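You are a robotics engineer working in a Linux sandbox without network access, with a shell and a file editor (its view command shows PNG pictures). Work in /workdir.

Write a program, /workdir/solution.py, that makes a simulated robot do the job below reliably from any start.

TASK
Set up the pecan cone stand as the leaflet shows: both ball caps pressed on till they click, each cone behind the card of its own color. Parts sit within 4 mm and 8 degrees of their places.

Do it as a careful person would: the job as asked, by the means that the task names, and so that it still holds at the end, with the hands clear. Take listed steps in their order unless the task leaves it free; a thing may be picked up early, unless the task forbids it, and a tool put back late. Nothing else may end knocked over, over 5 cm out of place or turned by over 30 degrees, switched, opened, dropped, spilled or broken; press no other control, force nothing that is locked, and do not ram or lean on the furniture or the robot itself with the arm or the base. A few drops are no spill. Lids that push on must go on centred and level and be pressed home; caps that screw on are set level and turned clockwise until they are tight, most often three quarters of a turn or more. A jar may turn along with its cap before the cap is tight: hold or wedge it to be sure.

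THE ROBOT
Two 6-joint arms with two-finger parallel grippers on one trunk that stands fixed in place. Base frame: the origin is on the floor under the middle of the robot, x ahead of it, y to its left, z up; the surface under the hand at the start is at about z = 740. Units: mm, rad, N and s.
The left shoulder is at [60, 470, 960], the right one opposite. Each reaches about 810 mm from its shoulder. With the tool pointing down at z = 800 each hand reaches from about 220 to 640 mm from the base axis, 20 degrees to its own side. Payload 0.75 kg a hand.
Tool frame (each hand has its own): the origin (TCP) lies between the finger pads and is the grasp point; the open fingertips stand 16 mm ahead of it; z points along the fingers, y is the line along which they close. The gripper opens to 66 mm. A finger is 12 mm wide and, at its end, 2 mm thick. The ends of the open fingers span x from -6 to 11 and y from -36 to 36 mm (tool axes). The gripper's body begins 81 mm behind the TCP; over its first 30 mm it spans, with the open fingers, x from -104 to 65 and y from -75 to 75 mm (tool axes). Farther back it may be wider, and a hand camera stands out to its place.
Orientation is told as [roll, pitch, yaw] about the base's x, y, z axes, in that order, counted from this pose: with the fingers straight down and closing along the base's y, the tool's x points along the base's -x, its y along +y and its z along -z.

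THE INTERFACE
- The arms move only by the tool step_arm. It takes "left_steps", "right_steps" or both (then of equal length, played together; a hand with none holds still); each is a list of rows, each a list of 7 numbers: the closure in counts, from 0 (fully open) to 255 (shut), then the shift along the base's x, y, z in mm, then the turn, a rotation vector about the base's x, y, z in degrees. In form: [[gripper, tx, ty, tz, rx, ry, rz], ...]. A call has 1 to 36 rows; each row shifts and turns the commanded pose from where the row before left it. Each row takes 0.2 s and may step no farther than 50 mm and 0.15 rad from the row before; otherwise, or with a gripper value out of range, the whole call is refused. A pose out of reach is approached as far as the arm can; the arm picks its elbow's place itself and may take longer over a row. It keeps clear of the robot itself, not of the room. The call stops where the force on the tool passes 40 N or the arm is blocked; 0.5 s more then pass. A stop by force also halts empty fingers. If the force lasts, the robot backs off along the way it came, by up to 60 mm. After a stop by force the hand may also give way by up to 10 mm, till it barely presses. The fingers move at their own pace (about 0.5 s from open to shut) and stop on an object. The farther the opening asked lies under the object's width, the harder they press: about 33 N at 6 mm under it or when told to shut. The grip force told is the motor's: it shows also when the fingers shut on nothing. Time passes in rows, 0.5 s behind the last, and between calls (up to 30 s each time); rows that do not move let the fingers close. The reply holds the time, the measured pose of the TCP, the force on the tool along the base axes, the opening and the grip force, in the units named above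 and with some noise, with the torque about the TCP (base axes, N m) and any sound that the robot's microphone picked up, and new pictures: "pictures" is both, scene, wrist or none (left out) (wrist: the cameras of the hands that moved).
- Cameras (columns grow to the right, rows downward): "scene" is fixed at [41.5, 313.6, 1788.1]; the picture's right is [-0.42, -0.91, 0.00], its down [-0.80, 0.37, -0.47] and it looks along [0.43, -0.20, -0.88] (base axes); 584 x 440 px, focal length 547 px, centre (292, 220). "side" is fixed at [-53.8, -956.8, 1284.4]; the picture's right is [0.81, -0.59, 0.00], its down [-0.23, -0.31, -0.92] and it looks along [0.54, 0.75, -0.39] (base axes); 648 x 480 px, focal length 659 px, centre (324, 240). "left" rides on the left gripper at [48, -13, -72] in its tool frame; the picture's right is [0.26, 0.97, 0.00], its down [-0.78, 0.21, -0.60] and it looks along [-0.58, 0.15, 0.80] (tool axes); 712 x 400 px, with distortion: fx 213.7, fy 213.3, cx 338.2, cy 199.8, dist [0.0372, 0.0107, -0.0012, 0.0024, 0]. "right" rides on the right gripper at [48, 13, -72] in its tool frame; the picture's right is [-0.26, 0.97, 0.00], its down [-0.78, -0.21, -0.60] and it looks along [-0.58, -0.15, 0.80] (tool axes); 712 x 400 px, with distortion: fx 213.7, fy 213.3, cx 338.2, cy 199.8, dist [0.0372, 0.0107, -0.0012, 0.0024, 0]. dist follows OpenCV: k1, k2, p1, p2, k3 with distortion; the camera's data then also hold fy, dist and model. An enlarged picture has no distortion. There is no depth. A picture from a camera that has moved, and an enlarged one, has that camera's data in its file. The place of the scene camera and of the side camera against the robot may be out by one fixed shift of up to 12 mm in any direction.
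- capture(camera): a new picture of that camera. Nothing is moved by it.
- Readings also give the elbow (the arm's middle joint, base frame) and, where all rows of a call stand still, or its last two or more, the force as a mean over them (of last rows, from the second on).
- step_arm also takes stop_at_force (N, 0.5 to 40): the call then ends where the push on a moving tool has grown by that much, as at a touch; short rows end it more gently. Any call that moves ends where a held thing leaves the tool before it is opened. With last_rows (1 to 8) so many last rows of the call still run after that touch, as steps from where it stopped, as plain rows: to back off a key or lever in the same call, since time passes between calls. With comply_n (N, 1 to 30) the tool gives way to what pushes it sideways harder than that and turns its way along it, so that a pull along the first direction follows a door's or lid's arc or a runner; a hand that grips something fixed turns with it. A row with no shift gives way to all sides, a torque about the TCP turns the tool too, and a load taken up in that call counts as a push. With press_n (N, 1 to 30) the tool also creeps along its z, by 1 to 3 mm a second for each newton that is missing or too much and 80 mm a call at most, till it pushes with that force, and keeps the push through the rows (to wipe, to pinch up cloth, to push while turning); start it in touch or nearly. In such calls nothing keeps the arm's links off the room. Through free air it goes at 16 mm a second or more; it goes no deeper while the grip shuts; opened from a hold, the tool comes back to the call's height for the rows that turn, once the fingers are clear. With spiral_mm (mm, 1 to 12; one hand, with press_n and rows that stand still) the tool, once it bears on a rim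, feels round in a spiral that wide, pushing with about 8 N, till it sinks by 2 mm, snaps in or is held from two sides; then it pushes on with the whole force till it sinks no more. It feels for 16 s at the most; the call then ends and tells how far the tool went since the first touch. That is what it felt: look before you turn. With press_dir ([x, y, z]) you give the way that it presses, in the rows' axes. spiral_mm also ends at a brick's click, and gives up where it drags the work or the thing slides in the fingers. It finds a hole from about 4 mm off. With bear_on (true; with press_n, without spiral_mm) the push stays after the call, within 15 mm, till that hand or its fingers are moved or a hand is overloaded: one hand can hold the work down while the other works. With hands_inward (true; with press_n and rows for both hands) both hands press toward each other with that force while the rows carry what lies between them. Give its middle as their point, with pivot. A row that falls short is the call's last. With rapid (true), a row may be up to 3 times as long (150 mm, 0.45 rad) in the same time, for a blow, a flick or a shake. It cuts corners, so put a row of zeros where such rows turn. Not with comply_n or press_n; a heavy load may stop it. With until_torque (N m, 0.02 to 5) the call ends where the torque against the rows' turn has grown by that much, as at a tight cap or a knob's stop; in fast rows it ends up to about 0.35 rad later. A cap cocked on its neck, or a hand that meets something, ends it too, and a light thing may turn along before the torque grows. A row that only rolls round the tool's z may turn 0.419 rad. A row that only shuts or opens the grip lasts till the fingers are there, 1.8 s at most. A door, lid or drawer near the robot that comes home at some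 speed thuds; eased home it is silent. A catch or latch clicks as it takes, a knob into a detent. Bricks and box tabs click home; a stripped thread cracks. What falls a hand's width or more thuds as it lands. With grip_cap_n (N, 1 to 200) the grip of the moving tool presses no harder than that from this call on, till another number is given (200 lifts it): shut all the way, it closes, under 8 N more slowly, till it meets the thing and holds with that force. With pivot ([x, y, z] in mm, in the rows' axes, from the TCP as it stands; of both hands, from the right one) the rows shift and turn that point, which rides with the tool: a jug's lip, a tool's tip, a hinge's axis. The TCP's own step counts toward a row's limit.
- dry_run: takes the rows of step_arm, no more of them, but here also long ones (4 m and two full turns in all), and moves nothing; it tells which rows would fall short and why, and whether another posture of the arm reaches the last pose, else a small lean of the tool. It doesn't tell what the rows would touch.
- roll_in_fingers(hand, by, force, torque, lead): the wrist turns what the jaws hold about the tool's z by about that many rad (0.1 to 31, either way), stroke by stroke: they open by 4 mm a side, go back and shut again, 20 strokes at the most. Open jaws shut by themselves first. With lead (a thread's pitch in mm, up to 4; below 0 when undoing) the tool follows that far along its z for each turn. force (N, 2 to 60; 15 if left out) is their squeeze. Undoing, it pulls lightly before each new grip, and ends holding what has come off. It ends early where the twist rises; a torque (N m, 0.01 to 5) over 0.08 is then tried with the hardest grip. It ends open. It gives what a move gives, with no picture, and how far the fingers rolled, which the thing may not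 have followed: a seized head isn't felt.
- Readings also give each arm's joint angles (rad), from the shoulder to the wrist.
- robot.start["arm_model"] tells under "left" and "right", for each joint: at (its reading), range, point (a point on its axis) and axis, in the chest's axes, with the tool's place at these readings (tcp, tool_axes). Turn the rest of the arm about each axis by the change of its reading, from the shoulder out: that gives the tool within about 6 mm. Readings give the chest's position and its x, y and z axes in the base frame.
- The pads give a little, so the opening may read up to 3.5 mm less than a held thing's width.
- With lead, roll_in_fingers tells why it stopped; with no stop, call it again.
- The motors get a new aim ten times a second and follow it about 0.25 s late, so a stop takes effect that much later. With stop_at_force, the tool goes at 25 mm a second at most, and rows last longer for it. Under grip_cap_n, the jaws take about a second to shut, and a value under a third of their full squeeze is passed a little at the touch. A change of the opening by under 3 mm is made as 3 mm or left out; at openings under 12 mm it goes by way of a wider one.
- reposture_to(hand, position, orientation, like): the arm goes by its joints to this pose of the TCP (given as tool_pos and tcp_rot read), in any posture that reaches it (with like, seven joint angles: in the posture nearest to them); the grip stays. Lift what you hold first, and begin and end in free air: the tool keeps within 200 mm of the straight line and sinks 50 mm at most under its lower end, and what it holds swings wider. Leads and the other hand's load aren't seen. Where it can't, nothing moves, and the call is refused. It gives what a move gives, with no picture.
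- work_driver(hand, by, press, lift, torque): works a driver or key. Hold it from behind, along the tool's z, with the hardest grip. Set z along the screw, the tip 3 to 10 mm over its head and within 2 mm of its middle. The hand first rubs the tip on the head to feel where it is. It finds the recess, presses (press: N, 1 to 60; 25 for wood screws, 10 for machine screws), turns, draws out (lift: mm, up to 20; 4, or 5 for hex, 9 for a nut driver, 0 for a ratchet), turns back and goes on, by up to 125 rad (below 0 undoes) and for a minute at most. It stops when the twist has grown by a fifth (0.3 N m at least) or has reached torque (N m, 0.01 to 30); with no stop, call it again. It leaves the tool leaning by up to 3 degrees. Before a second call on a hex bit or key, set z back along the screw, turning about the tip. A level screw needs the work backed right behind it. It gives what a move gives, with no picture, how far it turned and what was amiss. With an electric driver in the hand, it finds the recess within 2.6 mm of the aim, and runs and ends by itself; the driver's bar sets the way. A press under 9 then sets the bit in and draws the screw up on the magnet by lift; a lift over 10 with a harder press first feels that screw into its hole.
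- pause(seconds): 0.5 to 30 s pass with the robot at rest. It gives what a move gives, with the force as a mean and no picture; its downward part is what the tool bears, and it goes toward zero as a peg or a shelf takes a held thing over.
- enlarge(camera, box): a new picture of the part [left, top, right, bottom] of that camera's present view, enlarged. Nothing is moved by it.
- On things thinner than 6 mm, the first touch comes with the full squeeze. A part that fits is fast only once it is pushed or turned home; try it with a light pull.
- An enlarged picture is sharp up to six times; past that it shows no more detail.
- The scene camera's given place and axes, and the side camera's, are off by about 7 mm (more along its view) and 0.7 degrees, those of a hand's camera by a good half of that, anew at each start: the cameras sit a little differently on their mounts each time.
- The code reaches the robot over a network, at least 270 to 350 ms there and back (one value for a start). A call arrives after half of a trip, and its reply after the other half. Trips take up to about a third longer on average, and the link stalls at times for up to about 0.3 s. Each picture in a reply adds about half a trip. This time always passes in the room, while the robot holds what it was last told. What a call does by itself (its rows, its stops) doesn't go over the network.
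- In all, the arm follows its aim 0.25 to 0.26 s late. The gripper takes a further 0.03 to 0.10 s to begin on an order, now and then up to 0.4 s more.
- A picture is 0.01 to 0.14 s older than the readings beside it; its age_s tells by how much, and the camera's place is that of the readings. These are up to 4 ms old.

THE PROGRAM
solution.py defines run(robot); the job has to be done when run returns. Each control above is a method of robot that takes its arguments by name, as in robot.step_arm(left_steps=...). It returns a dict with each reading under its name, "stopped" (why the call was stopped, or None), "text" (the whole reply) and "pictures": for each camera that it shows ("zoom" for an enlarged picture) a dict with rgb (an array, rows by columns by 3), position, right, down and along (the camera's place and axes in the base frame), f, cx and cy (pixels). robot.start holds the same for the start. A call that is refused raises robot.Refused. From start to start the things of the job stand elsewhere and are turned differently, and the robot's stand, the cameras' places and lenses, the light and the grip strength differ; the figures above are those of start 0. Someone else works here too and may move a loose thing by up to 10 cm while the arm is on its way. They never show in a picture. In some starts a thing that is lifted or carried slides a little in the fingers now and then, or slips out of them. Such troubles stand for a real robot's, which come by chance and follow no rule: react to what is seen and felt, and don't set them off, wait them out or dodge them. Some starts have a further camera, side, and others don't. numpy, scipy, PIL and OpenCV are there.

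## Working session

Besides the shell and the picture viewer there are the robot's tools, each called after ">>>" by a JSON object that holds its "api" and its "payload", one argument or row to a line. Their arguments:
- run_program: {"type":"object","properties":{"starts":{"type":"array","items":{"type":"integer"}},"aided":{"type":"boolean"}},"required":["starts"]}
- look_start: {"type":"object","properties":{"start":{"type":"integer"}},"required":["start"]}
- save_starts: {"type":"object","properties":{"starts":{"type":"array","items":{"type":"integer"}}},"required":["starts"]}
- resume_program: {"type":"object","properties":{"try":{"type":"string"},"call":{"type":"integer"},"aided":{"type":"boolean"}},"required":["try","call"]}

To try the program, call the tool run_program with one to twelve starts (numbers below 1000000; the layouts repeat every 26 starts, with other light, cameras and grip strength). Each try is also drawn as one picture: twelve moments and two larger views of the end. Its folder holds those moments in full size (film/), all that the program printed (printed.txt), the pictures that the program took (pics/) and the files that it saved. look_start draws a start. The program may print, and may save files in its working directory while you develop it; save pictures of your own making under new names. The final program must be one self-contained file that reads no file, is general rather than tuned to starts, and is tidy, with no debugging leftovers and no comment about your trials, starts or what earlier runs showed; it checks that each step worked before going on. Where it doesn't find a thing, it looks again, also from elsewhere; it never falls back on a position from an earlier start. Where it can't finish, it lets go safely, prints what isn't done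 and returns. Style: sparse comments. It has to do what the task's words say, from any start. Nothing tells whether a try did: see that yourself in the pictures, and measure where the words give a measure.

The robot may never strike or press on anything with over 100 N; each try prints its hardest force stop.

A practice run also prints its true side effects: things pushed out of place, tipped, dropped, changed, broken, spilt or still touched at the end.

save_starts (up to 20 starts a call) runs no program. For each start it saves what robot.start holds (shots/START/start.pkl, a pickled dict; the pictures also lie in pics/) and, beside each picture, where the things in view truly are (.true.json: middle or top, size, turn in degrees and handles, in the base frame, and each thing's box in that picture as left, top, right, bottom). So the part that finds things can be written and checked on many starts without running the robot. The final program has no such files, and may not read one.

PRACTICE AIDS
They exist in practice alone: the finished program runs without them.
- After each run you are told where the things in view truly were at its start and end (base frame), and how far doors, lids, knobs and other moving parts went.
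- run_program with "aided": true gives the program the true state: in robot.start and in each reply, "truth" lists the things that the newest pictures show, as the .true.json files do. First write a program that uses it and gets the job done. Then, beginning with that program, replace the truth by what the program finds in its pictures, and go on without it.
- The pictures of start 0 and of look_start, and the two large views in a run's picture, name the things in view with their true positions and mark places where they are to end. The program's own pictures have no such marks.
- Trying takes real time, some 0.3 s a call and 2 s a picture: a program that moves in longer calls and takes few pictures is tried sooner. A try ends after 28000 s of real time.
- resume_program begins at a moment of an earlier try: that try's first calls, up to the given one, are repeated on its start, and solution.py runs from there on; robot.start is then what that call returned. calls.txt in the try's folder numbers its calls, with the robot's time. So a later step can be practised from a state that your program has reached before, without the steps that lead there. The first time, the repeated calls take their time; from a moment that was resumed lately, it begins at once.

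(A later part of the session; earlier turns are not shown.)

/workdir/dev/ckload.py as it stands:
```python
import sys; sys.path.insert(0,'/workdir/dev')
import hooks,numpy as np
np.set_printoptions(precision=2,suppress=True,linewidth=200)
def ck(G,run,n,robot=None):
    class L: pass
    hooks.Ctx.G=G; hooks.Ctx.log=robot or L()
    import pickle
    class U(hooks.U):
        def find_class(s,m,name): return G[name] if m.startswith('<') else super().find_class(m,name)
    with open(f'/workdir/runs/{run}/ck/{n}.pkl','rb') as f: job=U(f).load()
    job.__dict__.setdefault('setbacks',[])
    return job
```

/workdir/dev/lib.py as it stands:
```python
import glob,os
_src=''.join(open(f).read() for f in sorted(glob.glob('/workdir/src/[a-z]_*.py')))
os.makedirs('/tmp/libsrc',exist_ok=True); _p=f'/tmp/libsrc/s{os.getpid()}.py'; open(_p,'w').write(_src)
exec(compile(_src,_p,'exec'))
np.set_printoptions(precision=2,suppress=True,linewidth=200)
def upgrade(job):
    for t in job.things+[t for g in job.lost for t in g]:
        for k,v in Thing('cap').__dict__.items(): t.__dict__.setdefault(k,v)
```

```bash
cd /workdir && cat src/d_vision.py
```

```text
# ---------------------------------------------------------------- vision

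BINS = 16


def tone(rgb):
    """Brightness and two hues, on scales that don't depend on the light."""
    L = np.log(rgb + 25)
    return np.stack([L.mean(-1), 1.6 * (L[..., 0] - L[..., 1]), 1.6 * (L[..., 2] - L[..., 1])], -1)


def edge_distances(img):
    """For each direction of brightening, then for either sense, the distance to such an edge in half pixels."""
    F = cv2.GaussianBlur(tone(img), (0, 0), 0.8)
    F = F - 0.7 * cv2.GaussianBlur(F, (0, 0), 4)
    gx, gy = (cv2.Sobel(F, cv2.CV_32F, *d, scale=1 / 8) for d in ((1, 0), (0, 1)))
    a = 0.5 * np.arctan2(2 * (gx * gy).sum(-1), (gx * gx - gy * gy).sum(-1))
    g = gx * np.cos(a)[..., None] + gy * np.sin(a)[..., None]
    a = a + np.pi * (g[..., 0] < 0)
    size = norm(g, axis=-1)
    low = max(0.008, 2.2 * np.median(size))
    dx, dy = (np.clip(size * f(a) * 10000, -3e4, 3e4).astype(np.int16) for f in (np.cos, np.sin))
    found = cv2.Canny(dx, dy, low * 10000, low * 16000, L2gradient=True) > 0
    rows, cols = np.nonzero(found)
    a = a[found]
    maps = np.empty((BINS + BINS // 2,) + found.shape, np.uint8)
    for k in range(BINS):
        mask = np.ones(found.shape, np.uint8)
        hit = abs(wrap(a - k * 2 * np.pi / BINS)) < rad(21)
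        mask[rows[hit], cols[hit]] = 0
        maps[k] = np.minimum(2 * cv2.distanceTransform(mask, cv2.DIST_L2, 3) + 0.5, 255)
    maps[BINS:] = np.minimum(maps[:BINS // 2], maps[BINS // 2:BINS])
    return maps


class Lens:
    """A camera without distortion at the pose T; screens are what stands in its way."""

    def __init__(self, T, f, c, w, h, screens=()):
        self.T, self.f, self.c, self.w, self.h, self.screens = T, f, np.array(c, float), w, h, list(screens)

    @property
    def eye(self):
        return self.T[:3, 3]

    def project(self, P):
        Q = (P - self.eye) @ self.T[:3, :3]
        depth = np.maximum(Q[..., 2:], 1e-3)
        return self.c + self.f * Q[..., :2] / depth, depth[..., 0]

    def inside(self, uv, margin=3):
        return (uv > margin).all(-1) & (uv < np.array([self.w, self.h]) - 1 - margin).all(-1)

    def slopes(self, P):
        """How the pixels of points move as the points do."""
        Q = (P - self.eye) @ self.T[:3, :3]
        R = self.T[:3, :3].T
        return (R[None, :2] - (Q[:, :2] / Q[:, 2:])[:, :, None] * R[2]) * (self.f / Q[:, 2])[:, None, None]


class View(Lens):
    """An enlarged picture of a camera."""

    def __init__(self, picture, camera=None):
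        self.rgb, self.camera = np.asarray(picture["rgb"]), camera
        super().__init__(camera_pose(picture), float(picture["f"]), (picture["cx"] - 0.5, picture["cy"] - 0.5),
                         *self.rgb.shape[1::-1])
        self.smooth = cv2.GaussianBlur(self.rgb.astype(np.float32), (0, 0), 0.7)
        self.grain = float(np.median(norm(np.diff(tone(self.smooth[::5]), axis=1), axis=-1)))
        self.paints, self.doubt = {}, (2.0, 0.3)

    @cached_property
    def distances(self):
        """The distances to edges, and last those to the rim of what is red."""
        red = self.painted("red").astype(np.uint8)
        rim = cv2.distanceTransform(red, cv2.DIST_L2, 3) + cv2.distanceTransform(1 - red, cv2.DIST_L2, 3)
        return np.vstack([edge_distances(self.smooth), [(2 * np.minimum(rim, 128) - 1).astype(np.uint8)]])

    def painted(self, paint):
        if not self.paints:
            r, g, b = np.moveaxis(np.log(self.smooth + 12), -1, 0)
            light = np.percentile(g[::4, ::4], 75)
            red = r - g - 0.8 * (g - b)
            self.paints = {"red": red > np.median(red[::4, ::4]) + 0.33, "green": (g - r > 0.1) & (g - b > 0.2),
                           "blue": (b - r > 0.15) & (b > g), "dark": g < light - 0.5,
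                           "white": (r - b < 0.42) & (abs(r - g) < 0.25) & (g > light - 0.6)}
        return self.paints[paint]

    def pixels(self, P):
        """Rows and columns of points, and which of them lie in the picture."""
        uv = self.project(P)[0] + 0.5
        u, v = np.clip(uv[..., 0], 0, self.w - 1), np.clip(uv[..., 1], 0, self.h - 1)
        return v.astype(np.int32), u.astype(np.int32), (u == uv[..., 0]) & (v == uv[..., 1])

    def closeness(self, P, bins, width):
        v, u, shown = self.pixels(P)
        near = (1 / (1 + (np.arange(256) / (2 * width)) ** 2)).astype(np.float32)
        return np.where(shown, near[self.distances[bins, v, u]], 0.25)

    def covered(self, things=()):
        mask = np.zeros((self.h, self.w), np.uint8)
        for thing in self.screens + list(things):
            for corners in thing.shape.corners:
                uv, depth = self.project(apply(thing.T, corners))
                if depth.min() > 3:
                    cv2.fillConvexPoly(mask, cv2.convexHull(uv.astype(np.int32)), 1)
        return mask > 0


def camera_pose(picture):
    return squared_up(pose(np.column_stack([picture[k] for k in ("right", "down", "along")]), picture["position"]))


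def in_sight(eye, P, things):
    clear = np.ones(len(P), bool)
    for thing in things:
        back = inv(thing.T)
        clear &= ~hides(thing.shape, apply(back, eye), apply(back, P), thing.blur)
    return clear


class Trace:
    """The edge points of some things that a view should show; with others None, wherever they fall."""

    def __init__(self, view, things, others=(), pitch=5.0, most=400):
        rows = [np.zeros((0, 11))]
        screens = list(things) if others is None else list({id(t): t for t in (*things, *others, *view.screens)}.values())
        for i, thing in enumerate(things):
            eye = apply(inv(thing.T), view.eye)
            E = thing.shape.seen_from(eye)
            P = apply(thing.T, E[:, :3])
            uv, depth = view.project(P)
            ahead = view.project(P + E[:, 3:6] @ thing.T[:3, :3].T * E[:, 9:10])[0]
            ok = (view.inside(uv) | (others is None)) & (depth > 15)
            walked = np.cumsum(np.minimum(norm(ahead - uv, axis=1), pitch) * ok) // pitch
            ok &= np.diff(walked, prepend=0) > 0
            E, P = E[ok], P[ok]
            if len(E):
                ok = ~hides(thing.shape, eye, E[:, :3], -0.4) & (P[:, 2] > TABLE - 3)
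                ok &= in_sight(view.eye, P, [t for t in screens if t is not thing])
                rows.append(np.c_[E[ok, :9], E[ok, 10], np.full(ok.sum(), i)])
        rows = np.vstack(rows)
        if len(rows) > most:
            rows = rows[np.linspace(0, len(rows) - 1, most).astype(int)]
        self.view, self.things, self.rows = view, list(things), rows
        self.signed, self.owner = rows[:, 9] > 0, rows[:, 10].astype(int)
        self.red = np.array([t.kind == "cap" for t in things], bool)[self.owner]
        self.update()

    def __len__(self):
        return len(self.rows)

    def update(self):
        T = np.array([t.T for t in self.things])[self.owner]
        turn = lambda v: np.einsum("nij,nj->ni", T[:, :3, :3], v)
        self.P = turn(self.rows[:, :3]) + T[:, :3, 3]
        self.uv, self.depth = self.view.project(self.P)
        self.J = self.view.slopes(self.P)
        self.along = unit(np.einsum("nij,nj->ni", self.J, turn(self.rows[:, 3:6])))
        self.across = self.along[:, ::-1] * [1, -1]
        into = np.einsum("nij,nj->ni", self.J, turn(self.rows[:, 6:9]))
        self.across *= np.where((into * self.across).sum(1) < 0, -1, 1)[:, None]

    def bins(self):
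        k = np.round(np.arctan2(self.across[:, 1], self.across[:, 0]) * BINS / (2 * np.pi)).astype(int)
        return np.select([self.red, self.signed], [-1, k % BINS], BINS + k % (BINS // 2))

    def motion(self, pivot):
        """Shifts across the edges, in pixels, for a twist of the things about pivot."""
        n = np.einsum("ni,nij->nj", self.across, self.J)
        return np.c_[n, np.cross(self.P - pivot, n)]

    def measure(self, reach):
        """Offsets to the edges in the picture, across each edge, and how clear these are."""
        half = int(2 * reach) + 3
        s = np.arange(-half, half + 1) * 0.5
        grid = (self.uv[:, None, None] + self.along[:, None, None] * np.array([-1.5, 0, 1.5])[None, :, None, None]
                + self.across[:, None, None] * s[None, None, :, None]).reshape(-1, len(s), 2).astype(np.float32)
        strip = cv2.remap(self.view.smooth, grid, None, cv2.INTER_LINEAR, borderMode=cv2.BORDER_REPLICATE)
        strip = strip.reshape(len(self), 3, len(s), 3).mean(1)
        g = (strip[:, 2:] - strip[:, :-2]) / (strip.mean(1, keepdims=True) + 25)
        g = np.stack([g.mean(-1), 1.6 * (g[..., 0] - g[..., 1]), 1.6 * (g[..., 2] - g[..., 1])], -1)
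        size = norm(g, axis=-1)
        size *= ~self.signed[:, None] | (g[..., 0] > 0)
        mid, left, right = size[:, 1:-1], size[:, :-2], size[:, 2:]
        peak = (mid > left) & (mid >= right) & (mid > max(0.012, 1.3 * self.view.grain))
        s = s[2:-2]
        if self.red.any():
            u, v = (self.uv + self.across * np.add.outer([3, -3], s)[..., None, None] + 0.5).astype(int).T
            inside, outside = self.view.painted("red")[v.clip(0, self.view.h - 1), u.clip(0, self.view.w - 1)].transpose(2, 0, 1)
            peak &= inside & ~outside | ~self.red[:, None]
        k = np.argmax(peak * np.sqrt(np.minimum(mid, 0.1)) * np.exp(-0.5 * (s / (0.6 * reach)) ** 2), 1)
        i = np.arange(len(self))
        mid, left, right = mid[i, k], left[i, k], right[i, k]
        offset = s[k] + 0.25 * (right - left) / np.maximum(2 * mid - left - right, 1e-9) * peak[i, k]
        return offset, peak[i, k] * np.minimum(mid / 0.04, 1)

    def hits(self):
        """How well each point lies on an edge, from 0 to 1."""
        if not len(self):
            return np.zeros(0)
        self.update()
        offset, clear = self.measure(2.5)
        return clear * np.exp(-(offset / 1.5) ** 4)


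def support(traces, thing=None):
    """The share of the points that lie on an edge, a little less where they are few."""
    hits = [t.hits()[[thing in (None, t.things[i]) for i in t.owner]] for t in traces if len(t)]
    hits = np.concatenate(hits + [np.zeros(0)])
    return float(hits.sum() / (len(hits) + 4))


def spread(shift, turn, R=None):
    """The square root of a twist's covariance: mm and degrees along the axes R."""
    L = np.diag(np.r_[np.ones(3) * shift, np.ones(3) * rad(turn)])
    return L if R is None else np.kron(np.eye(2), R) @ L


def sliding(shift, turn):
    return spread((shift, shift, 0), (0, 0, turn))[:, [0, 1, 5]]


class Freedom:
    """Views or things that may move together by the twist L @ z about pivot, with z of unit spread."""

    def __init__(self, members, L, pivot, moved=np.zeros(6)):
        self.members, self.L, self.pivot = list(members), L, np.array(pivot, float)
        self.z = np.linalg.lstsq(L, moved)[0]

    def set(self, z):
        M = twist(self.L @ z, self.pivot) @ inv(twist(self.L @ self.z, self.pivot))
        self.z = np.array(z)
        for member in self.members:
            member.T = M @ member.T

    def moves(self, trace):
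        return np.array([t in self.members for t in trace.things], float)[trace.owner] - (trace.view in self.members)

    def motion(self, trace):
        moves = self.moves(trace)
        if not moves.any():
            return np.zeros((len(trace), len(self.z)))
        return moves[:, None] * trace.motion(self.pivot + (self.L @ self.z)[:3]) @ self.L


class Swell:
    """Shading makes round things look a little thicker or thinner than they are, which mustn't pass for distance."""

    z = np.zeros(1)

    def __init__(self, view):
        self.view = view

    def set(self, z):
        pass

    def motion(self, trace):
        rounded = np.array([t.kind in ("cap", "cone", "post") for t in trace.things])[trace.owner]
        return (0.5 * (trace.view is self.view) * rounded * trace.view.f / trace.depth)[:, None]


def refine(traces, freedoms, reaches=(4, 3, 2, 2)):
    """Moves the freedoms till the edges fit; gives the covariance that is left."""
    traces = [t for t in traces if len(t)]
    cuts = np.cumsum([len(f.z) for f in freedoms])
    H = np.eye(cuts[-1])
    for reach in reaches if traces else ():
        J, r, w = [], [], []
        for trace in traces:
            trace.update()
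            offset, clear = trace.measure(reach)
            J.append(np.hstack([f.motion(trace) for f in freedoms]))
            r.append(offset)
            w.append(clear)
        J, r, w = np.vstack(J), np.concatenate(r), np.concatenate(w)
        z = np.concatenate([f.z for f in freedoms])
        step = np.zeros(len(z))
        for scale in (reach * 0.6, reach * 0.4, reach * 0.3):
            weight = w / (1 + ((r - J @ step) / scale) ** 2) ** 2
            H = (J.T * weight) @ J + np.eye(len(z))
            step = np.linalg.solve(H, J.T @ (weight * r) - z)
        for f, part in zip(freedoms, np.split(z + step, cuts[:-1])):
            f.set(part)
    for trace in traces:
        trace.update()
    return np.linalg.inv(H)


def search(traces, freedom, tries=900, scale=1):
    """Finds the best fit within so many times the freedom's spread, by a swarm of guesses that narrows down."""
    traces = [t for t in traces if len(t) and freedom.moves(t).any()]
    if not traces:
        return
    total = sum(np.sqrt(np.count_nonzero(freedom.moves(t))) for t in traces)
    now = twist(freedom.L @ freedom.z, freedom.pivot)
    sets, J = [], []
    for t in traces:
        t.update()
        pick = np.flatnonzero(freedom.moves(t))
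        pick = pick[np.linspace(0, len(pick) - 1, min(len(pick), 1 + int(160 * np.sqrt(len(pick)) / total))).astype(int)]
        sets.append((t.view, t.P[pick], t.bins()[pick]))
        J.append(freedom.motion(t)[pick])
    J = np.vstack(J)
    gain, axes = np.linalg.eigh(J.T @ J / len(J))
    gain = np.sqrt(np.maximum(gain, 1e-12))

    def score(zs, width):
        xi = zs @ freedom.L.T
        R, shift = Rotation.from_rotvec(xi[:, 3:]).as_matrix(), xi[:, None, :3]
        fit = 0
        for view, P, bins in sets:
            if view in freedom.members:
                Q = apply(now, (P - freedom.pivot - shift) @ R + freedom.pivot)
            else:
                Q = (apply(inv(now), P) - freedom.pivot) @ R.transpose(0, 2, 1) + shift + freedom.pivot
            fit = fit + view.closeness(Q, bins, width).sum(1)
        return fit / len(J) - 0.004 * (zs * zs).sum(1) / scale ** 2

    rng = np.random.default_rng(1)
    zs = np.vstack([freedom.z, freedom.z + scale * rng.normal(size=(2 * tries, len(gain)))])
    width = max(scale * gain.max() / 3.5, 2.0)
    while True:
        best = zs[np.argsort(-score(zs, width))[:tries // 30]]
        if width < 1.6:
            break
        jitter = rng.normal(size=(30 * len(best), len(gain))) * np.minimum(0.6 * width / gain, 0.5 * scale) @ axes.T
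        zs = np.vstack([best, np.repeat(best, 30, 0) + jitter])
        width *= 0.7
    freedom.set(best[0])


def put(group, T):
    """Moves things together, so that the first comes to T."""
    M = T @ inv(group[0].T)
    for thing in group:
        thing.T = squared_up(M @ thing.T)


def within(trace, thing):
    """Rows and columns of the pixels just within the traced edges of a thing."""
    inset = np.maximum(0.2 * thing.shape.box_half.min() * trace.view.f / trace.depth, 2.5)[:, None]
    own = (trace.owner == trace.things.index(thing)) & ((trace.rows[:, 2] < CONE_RIM - 0.1) | (thing.kind != "cone"))
    u, v = (trace.uv + inset * trace.across + 0.5)[own].astype(int).T
    return np.clip(v, 0, trace.view.h - 1), np.clip(u, 0, trace.view.w - 1)


def paint_share(traces, thing):
    """How much of what lies just within the thing's edges has its colour."""
    shares = [t.view.painted(thing.paint)[within(t, thing)] for t in traces if len(t) and thing in t.things]
    shares = np.concatenate(shares + [np.zeros(0)])
    return float((shares.sum() + 1) / (len(shares) + 2))


def quality(traces, thing):
    """How sure it is, from 0 to 1, that the thing and those traced with it lie where they are put."""
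    if thing.paint in (None, "white") or thing.kind == "card":
        return support(traces)
    return support(traces) * min(1, paint_share(traces, thing) / 0.55)


def likely_places(view, group, rest, period, centre, size, others):
    """Poses on the table at which the edges of a group of things might lie, the likeliest first."""
    root = group[0]
    step = 3 if root.shape.radius < 80 else 6
    grid = np.mgrid[-size[0]:size[0] + 1:step, -size[1]:size[1] + 1:step].transpose(1, 2, 0) + centre[:2]
    covered = view.covered([t for t in others if not (root.fallen and t.kind in FLOORS)])
    height = TABLE + apply(rest, root.shape.middle)[2]
    v, u, shown = view.pixels(np.dstack([grid, np.full(grid.shape[:2], height)]))
    if root.paint:
        shown &= cv2.blur((view.painted(root.paint) & ~covered).astype(np.float32), (5, 5))[v, u] > 0.3
    if not shown.any():
        return []
    centre = grid[shown].mean(0)
    rows, cols = (np.flatnonzero(shown.any(axis)) for axis in (1, 0))
    grid, shown = (a[rows[0]:rows[-1] + 1, cols[0]:cols[-1] + 1] for a in (grid, shown))
    width = 0.7 * step * view.f / norm(np.r_[centre, TABLE] - view.eye)
    near = (255 / (1 + (np.arange(256) / (2 * width)) ** 2)).astype(np.uint8)[view.distances]
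    near[:, covered] = 64
    K = np.array([[view.f, 0, view.c[0]], [0, view.f, view.c[1]], [0, 0, 1]]) @ view.T[:3, :3].T
    onto_grid = step * K[:, [1, 0, 2]]
    yaws = rad(np.arange(0, period, 5))
    fits = np.zeros((len(yaws),) + shown.shape, np.float32)
    for fit, yaw in zip(fits, yaws):
        put(group, at(*centre, TABLE, yaw) @ rest)
        trace = Trace(view, group, None, pitch=3, most=70)
        for P, k in zip(trace.P + np.r_[grid[0, 0] - centre, 0] - view.eye, trace.bins()):
            onto_grid[:, 2] = K @ P
            fit += cv2.warpPerspective(near[k], onto_grid, shown.shape[::-1],
                                       flags=cv2.WARP_INVERSE_MAP | cv2.INTER_NEAREST, borderValue=64)
        fit *= shown / (255 * max(len(trace), 1))
    places = []
    while len(places) < 7 and fits.max() > 0.36:
        i, *cell = np.unravel_index(fits.argmax(), fits.shape)
        places.append(at(*grid[tuple(cell)], TABLE, yaws[i]) @ rest)
        fits[(abs(wrap(yaws - yaws[i])) < 0.4)[:, None, None] & (norm(grid - grid[tuple(cell)], axis=2) < 18)] = 0
    return places


def rate(views, group, T, others):
    """Fits a group of things to the views, starting from the pose T; gives how sure that is, and the pose."""
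    put(group, T)
    root, before = group[0], [view.T for view in views]
    freedoms = [Freedom(group, spread(4, 4) if root.fallen else sliding(5, 4), root.middle)]
    if root.fallen:
        search([Trace(view, group, others) for view in views], freedoms[0], 450)
    for view in views:
        ray = turn_onto(Z, unit(root.middle - view.eye))
        freedoms.append(Freedom([view], spread((0.7, 0.7, view.doubt[0]), view.doubt[1], ray), root.middle))
    for reaches in ((6, 4, 3), (3, 2)):
        traces = [Trace(view, group, others, most=150) for view in views]
        refine(traces, freedoms, reaches)
    sure = quality(traces, root) * min(1, 0.45 + share_shown(views, group, others))
    for view, T in zip(views, before):
        view.T = T
    return sure, root.T


def share_shown(views, group, others):
    """How much of a group of things the best of the views shows."""
    count = lambda view, screens: len(Trace(view, group, screens, most=9999))
    return max(count(view, others) / max(count(view, None), 20) for view in views)


def overlaps(a, b):
    cores = (apply(inv(other.T) @ one.T, 0.6 * one.shape.wires + 0.4 * one.shape.middle) for one, other in ((a, b), (b, a)))
    return any(depth_in(other.shape, core).max() > 1 for other, core in zip((b, a), cores))


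def upside_down(view, thing):
    """Whether the print on a card or sign that lies flat runs the other way than its pose has it."""
    x, z = np.mgrid[BLANKS[thing.kind]].reshape(2, -1)
    patch = np.c_[x, 0 * x + thing.shape.box_half[1], z]
    mirrored = thing.shape.middle + (patch - thing.shape.middle) * [-1, 1, -1]
    here, there = (tone(view.smooth[view.pixels(apply(thing.T, P))[:2]])[:, 0].std() for P in (patch, mirrored))
    return here > there


def levels(thing, centre, size, others):
    """The heights over the table at which a thing may lie in an area."""
    near = [t for t in others if t.kind in FLOORS and norm((t.middle - centre)[:2]) < norm(size) + 60]
    return sorted({0, *(round(t.T[2, 3] - TABLE + FLOORS[t.kind]) for t in near * thing.fallen)})


def detect(views, group, centre, size, others):
    """The best fit of a group of things that rests somewhere in an area of the table: how sure it is, and the pose."""
    root, before, centre = group[0], group[0].T, np.array(centre, float)
    places = ((view, T) for view in views[:1 if root.fallen else None] for level in levels(root, centre, size, others)
              for rest, period in RESTS[root.kind][:None if root.fallen else 1]
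              for T in likely_places(view, group, raised(rest, level), period, centre, size, others))
    berths = [rate(views, group, T, others) for T in root.berths * root.fallen]
    best = max([(0.0, before), *berths], key=lambda fit: fit[0])
    apart = lambda: not any(overlaps(root, other) for other in others)
    for view, T in places:
        if best[0] > 0.88:
            break
        sure, T = rate([view], group, T, others)
        if sure > max(0.55, best[0] - 0.05) and apart():
            sure, T = rate(views, group, T, others)
            if sure > best[0] and apart():
                best = sure, T
    put(group, before)
    return best
```

```bash
cd /workdir && export OMP_NUM_THREADS=1; (timeout 500 python3 dev/dry.py 3 9 > /tmp/d1.txt 2>&1 &) ; timeout 500 python3 dev/dry.py 16 19 2>&1 | cut -c1-900; sleep 5; cut -c1-900 /tmp/d1.txt
```

```text
16 ok 57s calls 379 rows 3409 pics 275
   L:shelf10 lay(271,374,0) L:shelf10 lay(282,374,10) L:base0 slid(383,55,-8) R:board40 >40 R:board10 >10 L:shelf10 >10 L:shelf10 >10 R:cap0 >0 R:cap30 >30 L:cone29 >50 L:cone29 >50 L:cone29 >50 R:post30 >30 R:post50 >50 tip55 x25 q[ 0.42  1.15  0.9   0.94  0.24 -2.64] R:sign55 hand >45 L:cone1 >80 L:cone9 >70 L:cone9 >70 R:card10 >16 R:card10 >16 R:card20 >24
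19 ok 67s calls 392 rows 3431 pics 284
   L:shelf10 lay(275,352,0) L:shelf10 lay(286,352,10) L:base0 slid(363,32,-33) R:board20 >20 R:board20 >20 L:shelf10 >10 L:shelf10 >10 R:cap10 >10 R:cap10 >10 L:cone29 >50 L:cone29 >50 L:cone29 >50 R:post30 >30 R:post30 >30 tip35 x0 q[0.24 1.12 0.8  0.41 0.65 1.26] R:sign38 hand >45 L:cone1 >80 L:cone9 >70 L:cone1 lay(507,272,1) L:cone59 >20 R:card20 >24 R:card10 >16 R:card10 >16
3 ok 61s calls 394 rows 3625 pics 284
   L:shelf10 lay(271,352,0) L:shelf10 lay(282,352,10) L:base30 slid(522,54,-109) L:base15 slid(387,24,-19) R:board30 >30 R:board10 >10 L:shelf10 >10 L:shelf10 >10 R:cap0 >0 R:cap20 >20 L:cone29 >50 L:cone29 >50 L:cone29 >50 R:post30 >30 R:post40 >40 R:sign30 hand >30 L:cone1 >80 L:cone9 >70 L:cone9 >70 R:card20 >24 R:card10 >16 R:card20 >24
9 ok 62s calls 378 rows 3380 pics 275
   L:shelf10 lay(271,330,0) L:shelf10 lay(282,330,10) L:base15 slid(390,30,-23) R:board30 >30 R:board20 >20 L:shelf10 >10 L:shelf10 >10 R:cap0 >0 R:cap20 >20 L:cone29 >50 L:cone29 >50 L:cone29 >50 R:post30 >30 R:post40 >40 tip45 x0 q[ 0.28  1.13  0.86  0.23  0.35 -2.11] R:sign47 hand >45 L:cone1 >80 L:cone17 >70 L:cone1 >80 R:card20 >24 R:card10 >16 R:card20 >24
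```

```bash
cd /workdir && cat dev/det.py dev/replay.py dev/hooks.py /tmp/a3.py dev/fb.py; ls runs | tail -20; ls shots | tr '\n' ' '
```

```text
import sys,time; sys.path.insert(0,'dev')
from lib import *; from logr import load,pic; from viz import *
ims=[]
for d in sorted(glob.glob('runs/009_*')):
    L=load(d+'/log.pkl'); V=[]
    for n,kw,r in L:
        if n=='enlarge' and kw['camera']=='scene':
            v=View(pic(r['pictures']['zoom'])); v.doubt=(12,.5); V.append(v)
    known=[]; print(d,[round(v.grain,4) for v in V])
    for kind,paint,n in (('rack',None,1),('base',None,1),('shelf',None,2),('sign','dark',1),('cone','red',2),('cone','green',2),('cone','blue',2),('cap','red',2)):
        t0=time.time(); g=stocked_rack() if kind=='rack' else [Thing(kind,paint,np.eye(4))]
        F=sorted([f for v in V for f in detect(v,g,(520,0),(330,520),known)],key=lambda f:-f[0]); got=[]
        for q,T in F:
            m=apply(T,g[0].shape.middle)
            if all(norm(m-o[1])>20 for o in got): got.append((q,m,T))
        for q,m,T in got[:n]:
            g=stocked_rack() if kind=='rack' else [Thing(kind,paint,np.eye(4))]; put(g,T); known+=g
        print(' ',kind,paint,'%.1fs'%(time.time()-t0),[(round(q,2),int(m[0]),int(m[1]),int(deg(yaw_of(T)))) for q,m,T in got[:n+1]])
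    ims+=[draw([Trace(v,known)],1) for v in V]
sheet(ims[:9],'/tmp/a.png',3); sheet(ims[9:],'/tmp/b.png',3)
"""replays a logged run with the code that made it, and stores the state before each fit: replay.py run [srcdir]"""
import sys,os,glob,pickle,io; sys.path.insert(0,'/workdir/dev')
import numpy as np, hooks
from logr import load,pic
run_=sys.argv[1]; srcdir=sys.argv[2] if len(sys.argv)>2 else '/workdir/src'
G={'__name__':'<solution>'}; exec(compile(''.join(open(f).read() for f in sorted(glob.glob(srcdir+'/[a-z]_*.py'))),'src','exec'),G)
L=load(f'/workdir/runs/{run_}/log.pkl')
class Replay:
    class Refused(Exception): pass
    def __init__(s): s.n=0; s.start=s.full(0)
    def full(s,i):
        r=dict(L[i][2]); r['pictures']={c:dict(pic(p),index=i) for c,p in r['pictures'].items()}; return r
    def __getattr__(s,name):
        def call(**kw):
            if s.n+1>=len(L): raise SystemExit('end')
            n,k,r=L[s.n+1]
            if n!=name:
                if name=='reposture_to': raise s.Refused()
                raise SystemExit(f'diverged at {s.n+1}: {name} vs {n}')
            s.n+=1; return s.full(s.n)
        return call
robot=Replay(); hooks.Ctx.G=G; hooks.Ctx.log=robot
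out=f'/workdir/runs/{run_}/fits'; os.makedirs(out,exist_ok=True)
vi=G['View'].__init__
def vi2(s,p,camera=None): vi(s,p,camera); s.index=p.get('index')
G['View'].__init__=vi2
def dump(name,job,views,extra):
    for l in job.lenses.values():
        for a in ('rgb','smooth','distances','paints'): l.__dict__.pop(a,None)
    with open(f'{out}/{name}.pkl','wb') as f: hooks.P(f).dump((job,[(v.index,v.camera,v.T,v.screens,v.doubt) for v in views],extra))
cnt=[0]; fit=G['Scene'].fit; review=G['Scene'].review
def fit2(s,views,focus):
    cnt[0]+=1; dump(f'f{cnt[0]:03d}',s,views,focus); return fit(s,views,focus)
def review2(s,views,sought=None):
    dump(f'r{robot.n:04d}',s,views,sought); return review(s,views,sought)
G['Scene'].fit=fit2; G['Scene'].review=review2
G['run'](robot); print(run_,'done',robot.n,cnt[0])
"""development hooks: logging, overlays, checkpoints"""
import pickle,time,os,cv2,numpy as np
from logr import Log
from viz import draw,sheet
class Ctx: n=0; t0=time.time(); c0=time.process_time(); log=None
def wire(im,v,things,col,s=1):
    for t in things:
        for c in t.shape.corners:
            uv,d=v.project(c@t.T[:3,:3].T+t.T[:3,3])
            if d.min()>3:
                h=cv2.convexHull(((uv+.5)*s-.5).astype(np.float32))[:,0]; cv2.polylines(im,[np.round(h*16).astype(np.int32)],True,col,1,cv2.LINE_AA,4)
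def say(*a):
    with open('dev.txt','a') as f: print(f'[{Ctx.log.n if Ctx.log else 0}]',*a,file=f)
def install(G,robot):
    Ctx.log=robot=Log(robot); np.set_printoptions(precision=2,suppress=True,linewidth=200)
    Scene,Trace=G['Scene'],G['Trace']; fit=Scene.fit
    def fit2(self,views,focus):
        Ctx.n+=1; T0={t:t.T.copy() for t in focus}; t0=time.process_time()
        out=fit(self,views,focus); ims=[]
        for v in views:
            ims.append(draw([Trace(v,self.things,most=900)],1))
        os.makedirs('looks',exist_ok=True); sheet(ims,f'looks/{Ctx.n:03d}.jpg',len(ims))
        msg=[]
        for t,q in zip(focus,out):
            xi=G['untwist'](t.T@G['inv'](T0[t]),T0[t][:3,3]); msg.append(f'{t} {q:.2f} d{xi[:3].round(1)} {np.degrees(xi[3:]).round(1)}')
        say(f'look{Ctx.n}',','.join(f"{v.camera}{G['support']([Trace(v,self.things)]):.2f}" for v in views),' | '.join(msg),*[f'{n[0]}b{a.bias[:3].round(1)}{np.degrees(np.linalg.norm(a.bias[3:])):.2f}' for n,a in self.arms.items() if any(v.camera==n for v in views)],f'{time.process_time()-t0:.1f}s')
        return out
    Scene.fit=fit2
    return robot

class P(pickle.Pickler):
    def persistent_id(s,o):
        G=Ctx.G
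        if o is Ctx.log: return ('robot',)
        if isinstance(o,type) and G.get(o.__name__) is o and o.__module__==G['Thing'].__module__: return ('class',o.__name__)
        if isinstance(o,G['Shape']):
            for k,v in G['SHAPES'].items():
                if v is o: return ('shape',k)
class U(pickle.Unpickler):
    def persistent_load(s,p): return Ctx.log if p[0]=='robot' else Ctx.G[p[1]] if p[0]=='class' else Ctx.G['SHAPES'][p[1]]
def checkpoint(job,what=''):
    os.makedirs('ck',exist_ok=True); lenses=job.lenses
    for l in lenses.values():
        for a in ('rgb','smooth','distances','paints'): l.__dict__.pop(a,None)
    keep={k:job.__dict__.pop(k) for k in ('fill','inspect') if k in job.__dict__}
    with open(f'ck/{Ctx.log.n}.pkl','wb') as f: P(f).dump(job)
    job.__dict__.update(keep)
    r=Ctx.log.lastmove; np.save(f'ck/{Ctx.log.n}.npy',np.r_[r['left_tool_pos'],r['right_tool_pos'],r['left_tcp_rot'],r['right_tcp_rot'],r['time_s']/300])
    say('CHECKPOINT',what,f'wall {time.time()-Ctx.t0:.0f}s')
def restore(path=None):
    import glob
    if path is None:
        r=Ctx.log.start; sig=np.r_[r['left_tool_pos'],r['right_tool_pos'],r['left_tcp_rot'],r['right_tcp_rot'],r['time_s']/300]
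        d,path=min((np.linalg.norm(np.load(f)-sig),f[:-3]+'pkl') for f in glob.glob('/workdir/runs/*/ck/*.npy')); say('resume',path,d)
    Ctx.log.n=int(os.path.basename(path)[:-4])
    with open(path,'rb') as f: job=U(f).load()
    if '/022_' in path:
        for a in job.arms.values(): a.trail=np.zeros((2,6))
    G=Ctx.G
    job.__dict__.setdefault('setbacks',[])
    if not hasattr(job,'lost'):
        job.lost=[]; job.troubles=0
        for t in job.things: t.rests=G['RESTS'].get(t.kind,[(np.eye(4),360)])
        for a in job.arms.values(): a.least_width=0; a.snapped=False
    return job
def trace(G):
    """log the skills"""
    Ctx.G=G; Job,Arm=G['Job'],G['Arm']
    def wrap(cls,name,before=None,after=None):
        f=getattr(cls,name)
        def g(self,*a,**k):
            if before: say(name,before(self,*a,**k))
            r=f(self,*a,**k)
            if after: say(name,after(self,r,*a,**k))
            return r
        setattr(cls,name,g)
    lean=lambda T:f'{np.degrees(np.arccos(-T[2,2])):.0f}'
    wrap(Job,'grasp',lambda s,arm,t,h,*a:f'{arm.name} {t} at {t.T[:3,3].round(0)} lean {lean(t.T@h)}')
    wrap(Job,'recover',lambda s:'...',lambda s,r:f'lost {[str(g[0]) for g in s.lost]}')
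    wrap(Job,'review',None,lambda s,r,*a:f'{[(str(t),t.middle.round(0).tolist(),t in s.things) for t in r]}')
    wrap(G['Place'],'holds',None,lambda s,r,t,*a:f'{r} {s.name} off {(G["apply"](G["inv"](s.goal()),t.middle)-t.shape.middle).round(1)} tilt {np.degrees(G["tilt_of"](t.T)):.1f}')
    def tr(self,*a): say('TROUBLE',*a); Exception.__init__(self,*a)
    G['Trouble'].__init__=tr
    wrap(Job,'lay',lambda s,arm,T:f'{T[:3,3].round(0)}')
    wrap(Job,'put_up',lambda s,arm,p:f'{arm.name} {p.name}')
    wrap(Job,'slide',lambda s,t,way:f'{t} {len(way)} to {way[-1][:2,3].round(0)} {np.degrees(G["yaw_of"](way[-1])):.0f}')
    wrap(Arm,'set_fingers',None,lambda s,r,w,*a:f'{w} -> {s.width}')
    wrap(Arm,'push',None,lambda s,r,*f:f'{f} at {s.T[:3,3].round(1)} F {Ctx.log.last[s.name+"_contact_force"]} w {s.width} {"SNAP" if s.snapped else ""}')
    wrap(Arm,'move',None,lambda s,r,*p,**k:f'miss {s.miss(p[-1],[G["TIP"]])[0].round(1)} {np.degrees(G["rotvec"](p[-1][:3,:3]@s.T[:3,:3].T)).round(1)} z {s.T[2,3]:.1f} F {Ctx.log.last[s.name+"_contact_force"]}')
    wrap(Arm,'descend',None,lambda s,r,T,*g:f'miss {s.miss(T,[G["TIP"]])[0].round(1)} {np.degrees(G["rotvec"](T[:3,:3]@s.T[:3,:3].T)).round(1)} z {s.T[2,3]:.1f} way {s.way.round(1)}')
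import sys; sys.path.insert(0,'/workdir/dev')
from lib import *; from fb import *; from viz import draw,sheet
G=Scene.fit.__globals__; ims=[]; de=detect; ra=rate
def de2(views,group,*a):
    r=de(views,group,*a); print('  detect',group[0],round(r[0],2),apply(r[1],group[0].shape.middle)); return r
G['detect']=de2
for spec in sys.argv[1:]:
    run_,n=spec.split(':'); job,views,sought=state(G,run_,n); T0={t:t.T.copy() for t in job.things}
    print(spec,'sought',sought)
    ims+=[draw([Trace(v,job.things,most=900)],1) for v in views[:3]]
    ch=job.review(views,sought)
    for t in ch:
        T=t.T; t.T=T0[t]; others=[o for o in job.things if o is not t]
        tr=[Trace(v,[t],others,most=150) for v in views]
        print('  changed',t,t.middle,'->',apply(T,t.shape.middle),[(len(x),round(support([x]),2),round(paint_share([x],t),2) if t.paint else 0) for x in tr],round(share_shown(views,[t],others),2))
sheet(ims,'/tmp/v.jpg',3)
"""from lib import *; from fb import *; job,views,extra=state(globals(),run,'f055')"""
import hooks,pickle,functools
from logr import load,pic
@functools.cache
def log(run): return load(f'/workdir/runs/{run}/log.pkl')
def state(G,run,name):
    class L: pass
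    hooks.Ctx.G=G; hooks.Ctx.log=L()
    class U(hooks.U):
        def find_class(s,m,n): return G[n] if m.startswith('<') else super().find_class(m,n)
    with open(f'/workdir/runs/{run}/fits/{name}.pkl','rb') as f: job,vs,extra=U(f).load()
    views=[]
    for i,cam,T,screens,doubt in vs:
        v=G['View'](pic(log(run)[i][2]['pictures']['zoom']),cam); v.T,v.screens,v.doubt=T,screens,doubt; views.append(v)
    if 'upgrade' in G: G['upgrade'](job)
    return job,views,extra
027_start0
028_start0
029_start0
029_start27
030_start0
030_start27
030_start30
030_start37
031_start26
031_start55
031_start57
031_start60
032_start54
032_start58
032_start61
032_start65
032_start66
032_start67
032_start68
032_start69
0 1 10 1000 1001 1002 1003 11 12 13 14 15 16 17 18 19 2 20 2004 21 22 23 24 25 3 3005 4 40006 5 50007 6 600008 7 700009 8 811110 9 922211 
```

```bash
cd /workdir && cat src/e_arm.py
```

```text
# ---------------------------------------------------------------- arms

UPPER, FORE, HAND, BEND = 305.94, 300.0, 199.7, 0.1974
LOW, HIGH = np.array([[-2.0, -1.5, 0.42, -2.7, 0.2, -2.98], [2.0, 1.21, 2.9, 2.7, 2.14, 2.98]])
SWEEP = np.array([550, 550, 450, 220, 220, 150])
SIDES = {"left": -1.0, "right": 1.0}
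TIP, OPEN = np.array([3.5, 0.0, 16.0]), 66.0

# how far each joint trails its aim (rad): by the weights' levers, by torque (N m), by friction, which grows with the load
SAG = np.array([[0, 0, 0, 0], [-45, -35, -6.4, -0.4], [0, -32.5, -25.5, -12.8],
                [0, 0, -43.4, 5.9], [0, 0, -17.4, -2.5], [0, 0, 0, 6.8]]) / 1000
SOFTNESS = 1 / np.array([60.0, 265, 227, 56, 150, 56])
FRICTION, FRICTION_GROWTH = np.array([2.1, 2, 3.3, 1.4, 2.5, 2.3]) / 1000, np.array([0, 0.62, 0.51, 0, 0, 0])
# how far a joint goes before its friction is taken to have turned, and before it trails steadily
REVERSAL, RUN_UP = np.array([[3, 0.7, 1.5, 4, 3, 4], [9, 8, 24, 8, 12, 8]]) / 1000

# spread of what calibration finds: joint offsets, flex of shoulder and elbow, the camera's mount, height
ERRORS = np.r_[rad([1.5, 1, 1, 3, 2, 3]), 0.01, 0.01, 4, 4, 6, rad([0.4, 0.4, 0.4]), 2]


def shoulder(side):
    return np.array([60.0, -470.0 * side, 960.0])


def chain(side, q):
    """The tool's pose, the joints' axes, a point on each, and the frames of upper arm and forearm."""
    waist = rz(side * q[0])
    upper, fore = waist @ ry(q[1] + BEND), waist @ ry(q[1] + q[2])
    rolled = fore @ rz(side * q[3])
    R = rolled @ ry(q[4]) @ rz(side * q[5])
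    top = shoulder(side)
    elbow = top + upper[:, 2] * UPPER
    wrist = elbow + fore[:, 2] * FORE
    axes = np.array([side * Z, waist[:, 1], waist[:, 1], side * fore[:, 2], rolled[:, 1], side * R[:, 2]])
    points = np.array([top, top, elbow, wrist, wrist, wrist])
    return pose(R, wrist + R[:, 2] * HAND), axes, points, (pose(upper, top), pose(rolled, elbow))


def forward(side, q):
    return chain(side, q)[0]


def jacobian(side, q, pivot):
    _, axes, points, _ = chain(side, q)
    return np.vstack([np.cross(axes, pivot - points).T, axes.T])


def inverse(side, T):
    """Joint angles for one or many poses, with the elbow up and the wrist bent forward; straight if out of reach."""
    x, y, z = np.moveaxis(T[..., :3, 3] - HAND * T[..., :3, 2] - shoulder(side), -1, 0)
    d = np.clip(np.sqrt(x * x + y * y + z * z), 100, UPPER + FORE - 0.01)
    heading, pitch = np.arctan2(y, x), np.arctan2(np.hypot(x, y), z)
    q1 = pitch - np.arccos((UPPER ** 2 + d * d - FORE ** 2) / (2 * UPPER * d)) - BEND
    pitch = pitch + np.arccos((FORE ** 2 + d * d - UPPER ** 2) / (2 * FORE * d))
    c, s, cp, sp = (f(a)[..., None] for a in (heading, pitch) for f in (np.cos, np.sin))
    ahead, across, up = c * T[..., 0, :3] + s * T[..., 1, :3], c * T[..., 1, :3] - s * T[..., 0, :3], T[..., 2, :3]
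    under, along = cp * ahead - sp * up, sp * ahead + cp * up
    return np.stack([side * heading, q1, pitch - q1, side * np.arctan2(across[..., 2], under[..., 2]),
                     np.arccos(np.clip(along[..., 2], -1, 1)), side * np.arctan2(along[..., 1], -along[..., 0])], -1)


def levers(side, q):
    """For each joint, the levers (m) of weights at elbow, wrist, along the tool and beside it."""
    T, axes, points, _ = chain(side, q)
    arms = np.array([points[2] - points[1], points[3] - points[2], 200 * T[:3, 2], 200 * T[:3, 0]])
    carried = np.arange(6)[:, None] <= [1, 2, 5, 5]
    return axes @ np.cross(Z, arms).T * carried / 1000


def body(margin, blur, *solids, pitch=6.0):
    """A thing without edges to look for, given by convex solids and the room to be kept round it."""
    shape = Shape()
    for corners in solids:
        shape.solid(corners)
    thing = Thing("body", shape=shape.bound(pitch))
    thing.margin, thing.blur = margin, blur
    return thing


def slices(*levels):
    return [(x, y, z) for xs, ys, zs in levels for x in xs for y in ys for z in zs]


def arm_bodies(side):
    """Two fingers, hand, forearm and upper arm."""
    fingers = []
    for s in (1, -1):
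        tip, pad = ((-1.5, 8.5), (0, 2 * s), [16]), ((-7, 11.5), (1.5 * s, 8 * s), [0])
        neck, root = ((-21, 19), (5 * s, 22 * s), [-38]), ((-22, 26), (6 * s, 29 * s), (-52, -81))
        fingers.append(body(1.0, 1.5, slices(tip, pad, neck), slices(neck, root), pitch=3.0))
    hand = body(4.0, 3.0, slices(((-24, 24), (-75, 75), (-108, -81))), slices(((-33, 33), (-38, 38), (-215, -95))),
                slices(((36, 64), (13 * side - 13, 13 * side + 13), (-96, -66))),
                slices(((-100, -56), (-23, 23), [-92]), ((-106, -30), (-23, 23), [-112]), ((-70, -30), (-23, 23), [-138])))
    fore = body(12.0, 8.0, slices(((-25, 25), (-25, 25), (0, 190))), slices(((-28, 28), (-38, 38), (190, 325))), pitch=15.0)
    upper = body(15.0, 10.0, slices(((-85, 30), (-40, 40), (0, 335))), pitch=25.0)
    return fingers + [hand, fore, upper]


class Trouble(Exception):
    """A step didn't go as planned; the thing at hand is then looked for and taken up anew."""


class Arm:
    """One arm. Its true pose T is its reading, put right by the calibration and by the last look."""

    def __init__(self, robot, name):
        self.robot, self.name, self.side = robot, name, SIDES[name]
        self.errors, self.bias = np.zeros(len(ERRORS)), np.zeros(6)
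        self.bodies, self.ghosts = arm_bodies(self.side), arm_bodies(self.side)
        self.closure, self.snapped = 0, False
        # the thing in the fingers, its pose in the tool's frame, and the opening below which it has left them
        self.held, self.grip, self.least_width = None, None, 0.0
        # for each joint: what it trails beyond the model when it goes back and forth, and the way it last went
        self.trail, self.way = np.zeros((2, 6)), np.zeros(6)
        self.note(robot.start)
        self.mount = inv(forward(self.side, self.q)) @ camera_pose(robot.start["pictures"][name])
        self.aim, self.aim_known = forward(self.side, self.q), False

    def note(self, reply):
        roll, pitch, yaw = reply[self.name + "_tcp_rot"]
        self.width, self.joints = reply[self.name + "_gripper_width"], list(reply[self.name + "_joint angles"])
        self.load = reply[self.name + "_contact_force"][2]
        self.stand_at(pose(rz(yaw) @ ry(pitch) @ rx(roll) @ DOWN, reply[self.name + "_tool_pos"]))

    def stand_at(self, reading):
        self.q = inverse(self.side, reading)
        self.update()

    def update(self):
        self.T = self.place(self.bodies, self.q, self.width)
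        if self.held:
            self.held.T = self.T @ self.grip

    def flexed(self, q, errors):
        q = q + errors[:6]
        q[1:3] += errors[6:8] * (levers(self.side, q)[1:3, :2].sum(1) - [0.4, 0.25]) / 0.25
        return q

    def place(self, bodies, q, width):
        """Puts the bodies where the arm is at these readings; gives the tool's pose."""
        T, _, _, (upper, fore) = chain(self.side, self.flexed(q, self.errors))
        T = twist(self.bias + np.r_[0, 0, self.errors[14], 0, 0, 0], T[:3, 3]) @ T
        for thing, frame in zip(bodies, (T @ at(y=width / 2), T @ at(y=-width / 2), T, fore, upper)):
            thing.T = frame
        return T

    def camera_on(self, T, errors):
        return T @ twist(errors[8:14], self.mount[:3, 3]) @ self.mount

    def camera_at(self, q, errors):
        return self.camera_on(at(z=errors[14]) @ forward(self.side, self.flexed(q, errors)), errors)

    def solve(self, T):
        """The readings at which the tool is truly at T, or None."""
        q = inverse(self.side, twist(-self.bias - np.r_[0, 0, self.errors[14], 0, 0, 0], T[:3, 3]) @ T)
        if q[2] < BEND + 0.05:
            return None
        q -= self.errors[:6]
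        q -= self.flexed(q, self.errors) - q - self.errors[:6]
        return q if (q > LOW).all() and (q < HIGH).all() else None

    def aim_for(self, q, force=np.zeros(3)):
        torque = jacobian(self.side, q, forward(self.side, q)[:3, 3])[:3].T @ force / 1000
        sag = (levers(self.side, q) * SAG).sum(1) + SOFTNESS * torque
        back, forth = self.trail
        return q + sag + self.way * (FRICTION + FRICTION_GROWTH * abs(sag)) + back + (forth - back) * (1 + self.way) / 2

    def play(self, aims):
        """Sends joint aims as rows of the tool's pose."""
        for first in range(0, len(aims), 36):
            rows = []
            for q in aims[first:first + 36]:
                T = forward(self.side, q)
                step = np.r_[T[:3, 3] - self.aim[:3, 3], deg(rotvec(T[:3, :3] @ self.aim[:3, :3].T))]
                step /= max(1, norm(step[:3]) / 49, norm(step[3:]) / 8.5)
                rows.append([self.closure, *step.tolist()])
                self.aim = pose(rot(rad(step[3:])) @ self.aim[:3, :3], self.aim[:3, 3] + step[:3])
            self.send(rows)

    def send(self, rows, **options):
        self.heed(self.robot.step_arm(**{self.name + "_steps": rows}, **options))

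    def heed(self, reply):
        self.note(reply)
        self.snapped |= bool(re.search("heard:.*(snap|click)", reply["text"]))
        if reply["stopped"]:
            self.aim, self.aim_known = forward(self.side, self.q), False
            if "left the tool" in reply["stopped"]:
                self.least_width = np.inf
        if self.has_dropped:
            raise Trouble(f"the {self.held} slipped out of the {self.name} hand")
        if reply["stopped"]:
            raise Trouble(f"the {self.name} arm was stopped")

    @property
    def has_dropped(self):
        return self.held is not None and self.width < self.least_width

    def reset_aim(self):
        """Tells the robot outright where to aim, since the sum of many rows drifts; in free air only."""
        if not self.aim_known:
            self.way[:] = 0
        aim = self.aim if self.aim_known else forward(self.side, self.aim_for(self.q))
        angles = Rotation.from_matrix(aim[:3, :3] @ DOWN).as_euler("xyz").tolist()
        with suppress(self.robot.Refused):
            reply = self.robot.reposture_to(hand=self.name, position=aim[:3, 3].tolist(), orientation=angles, like=self.joints)
            self.aim, self.aim_known = aim, True
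            self.heed(reply)

    def follow(self, path, learn=0.0):
        """Runs through joint readings, and learns that share of what the joints still lack at the end."""
        aims, before = [], self.q
        for q in path:
            self.way = np.clip(self.way + (q - before) / REVERSAL, -1, 1)
            aims.append(self.aim_for(q))
            before = q
        self.play(aims + aims[-1:])
        shares = learn * (0.65 + 0.35 * np.outer([-1, 1], self.way))
        self.trail = np.clip(self.trail + shares * (path[-1] - self.q), -0.012, 0.012)

    def sweep(self, route, speed=38.0):
        """Goes through joint readings, by straight lines in the joints' space."""
        path = []
        for a, b in zip(route, route[1:]):
            rows = max(norm((b - a) * SWEEP), 315 * norm(b - a)) / speed
            if rows > 0.05:
                path += [a + (b - a) * t for t in eased(rows)]
        self.follow(path or route[-1:])

    def straight(self, A, B, speed):
        """Joint readings along the line from A to B at speed mm a row, or None beyond the reach."""
        xi = untwist(B @ inv(A), A[:3, 3])
        path = [self.solve(between(A, B, t)) for t in eased(max(norm(xi[:3]), 300 * norm(xi[3:])) / speed)]
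        if any(q is None for q in path) or abs(np.diff([path[0]] + path, axis=0)).max() > 1:
            return None
        return path

    def move(self, *poses, speed=15.0):
        paths = [self.straight(A, B, speed) for A, B in zip((self.T,) + poses, poses)]
        if None in paths:
            raise Trouble(f"out of the {self.name} arm's reach")
        self.follow(sum(paths, []))

    def descend(self, T, onward, learn):
        """Comes down to T in free air. Each joint takes a run-up, so that its friction is as on the way onward."""
        goals = [self.solve(goal) for goal in (raised(self.T, 5), raised(T, 11), T, raised(T, -onward))]
        if any(q is None for q in goals):
            raise Trouble(f"out of the {self.name} arm's reach")
        up, top, q, end = goals
        way = np.where(end - q > -0.2 * REVERSAL, 1, -1)
        top = q - way * np.maximum(way * (q - top), RUN_UP)
        there = [up + (top - up) * t for t in eased(norm((top - up) * SWEEP) / 14 + 0.01)]
        self.follow([up] + there + [top + (q - top) * t for t in (0, 0, 0.3, 0.6, 0.85, 1)], learn)

    def push(self, *forces):
        """Bears down where the tool stands, with one force (N) after the other."""
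        self.way = np.sign(np.linalg.solve(jacobian(self.side, self.q, self.T[:3, 3]), -np.eye(6)[2])) * [0, 1, 1, 0, 0, 0]
        self.play([self.aim_for(self.q, -force * Z) for force in forces])

    def hold(self, thing, grip):
        """Takes it that the thing sits in the fingers at grip, but may have slid along the pads."""
        self.held, self.grip, tool = thing, grip, inv(grip)
        thing.sit(self, grip, spread((1.0, 0.4, 1.0), (0.7, 1.5, 0.5), tool[:3, :3]), apply(tool, TIP))
        self.update()

    def miss(self, T, points):
        """How far points that ride with the tool are from where they would be with the tool at T."""
        return apply(T, points) - apply(self.T, points)

    def set_fingers(self, width, force=200):
        self.closure = int(np.clip(round((OPEN - width) / 0.2588), 0, 255))
        self.send([[self.closure, 0, 0, 0, 0, 0, 0]] * (3 if force > 100 else 7), grip_cap_n=force)


def eased(rows):
    """Shares of a way of so many full rows, with a gentle start and end."""
    n = int(np.ceil(rows)) + (2 if rows > 1 else 0)
    steps = np.minimum(np.minimum(np.arange(n) + 1, n - np.arange(n) - 0.3) / 2.2, 1) if n > 1 else np.ones(1)
    return np.cumsum(steps) / steps.sum()
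```

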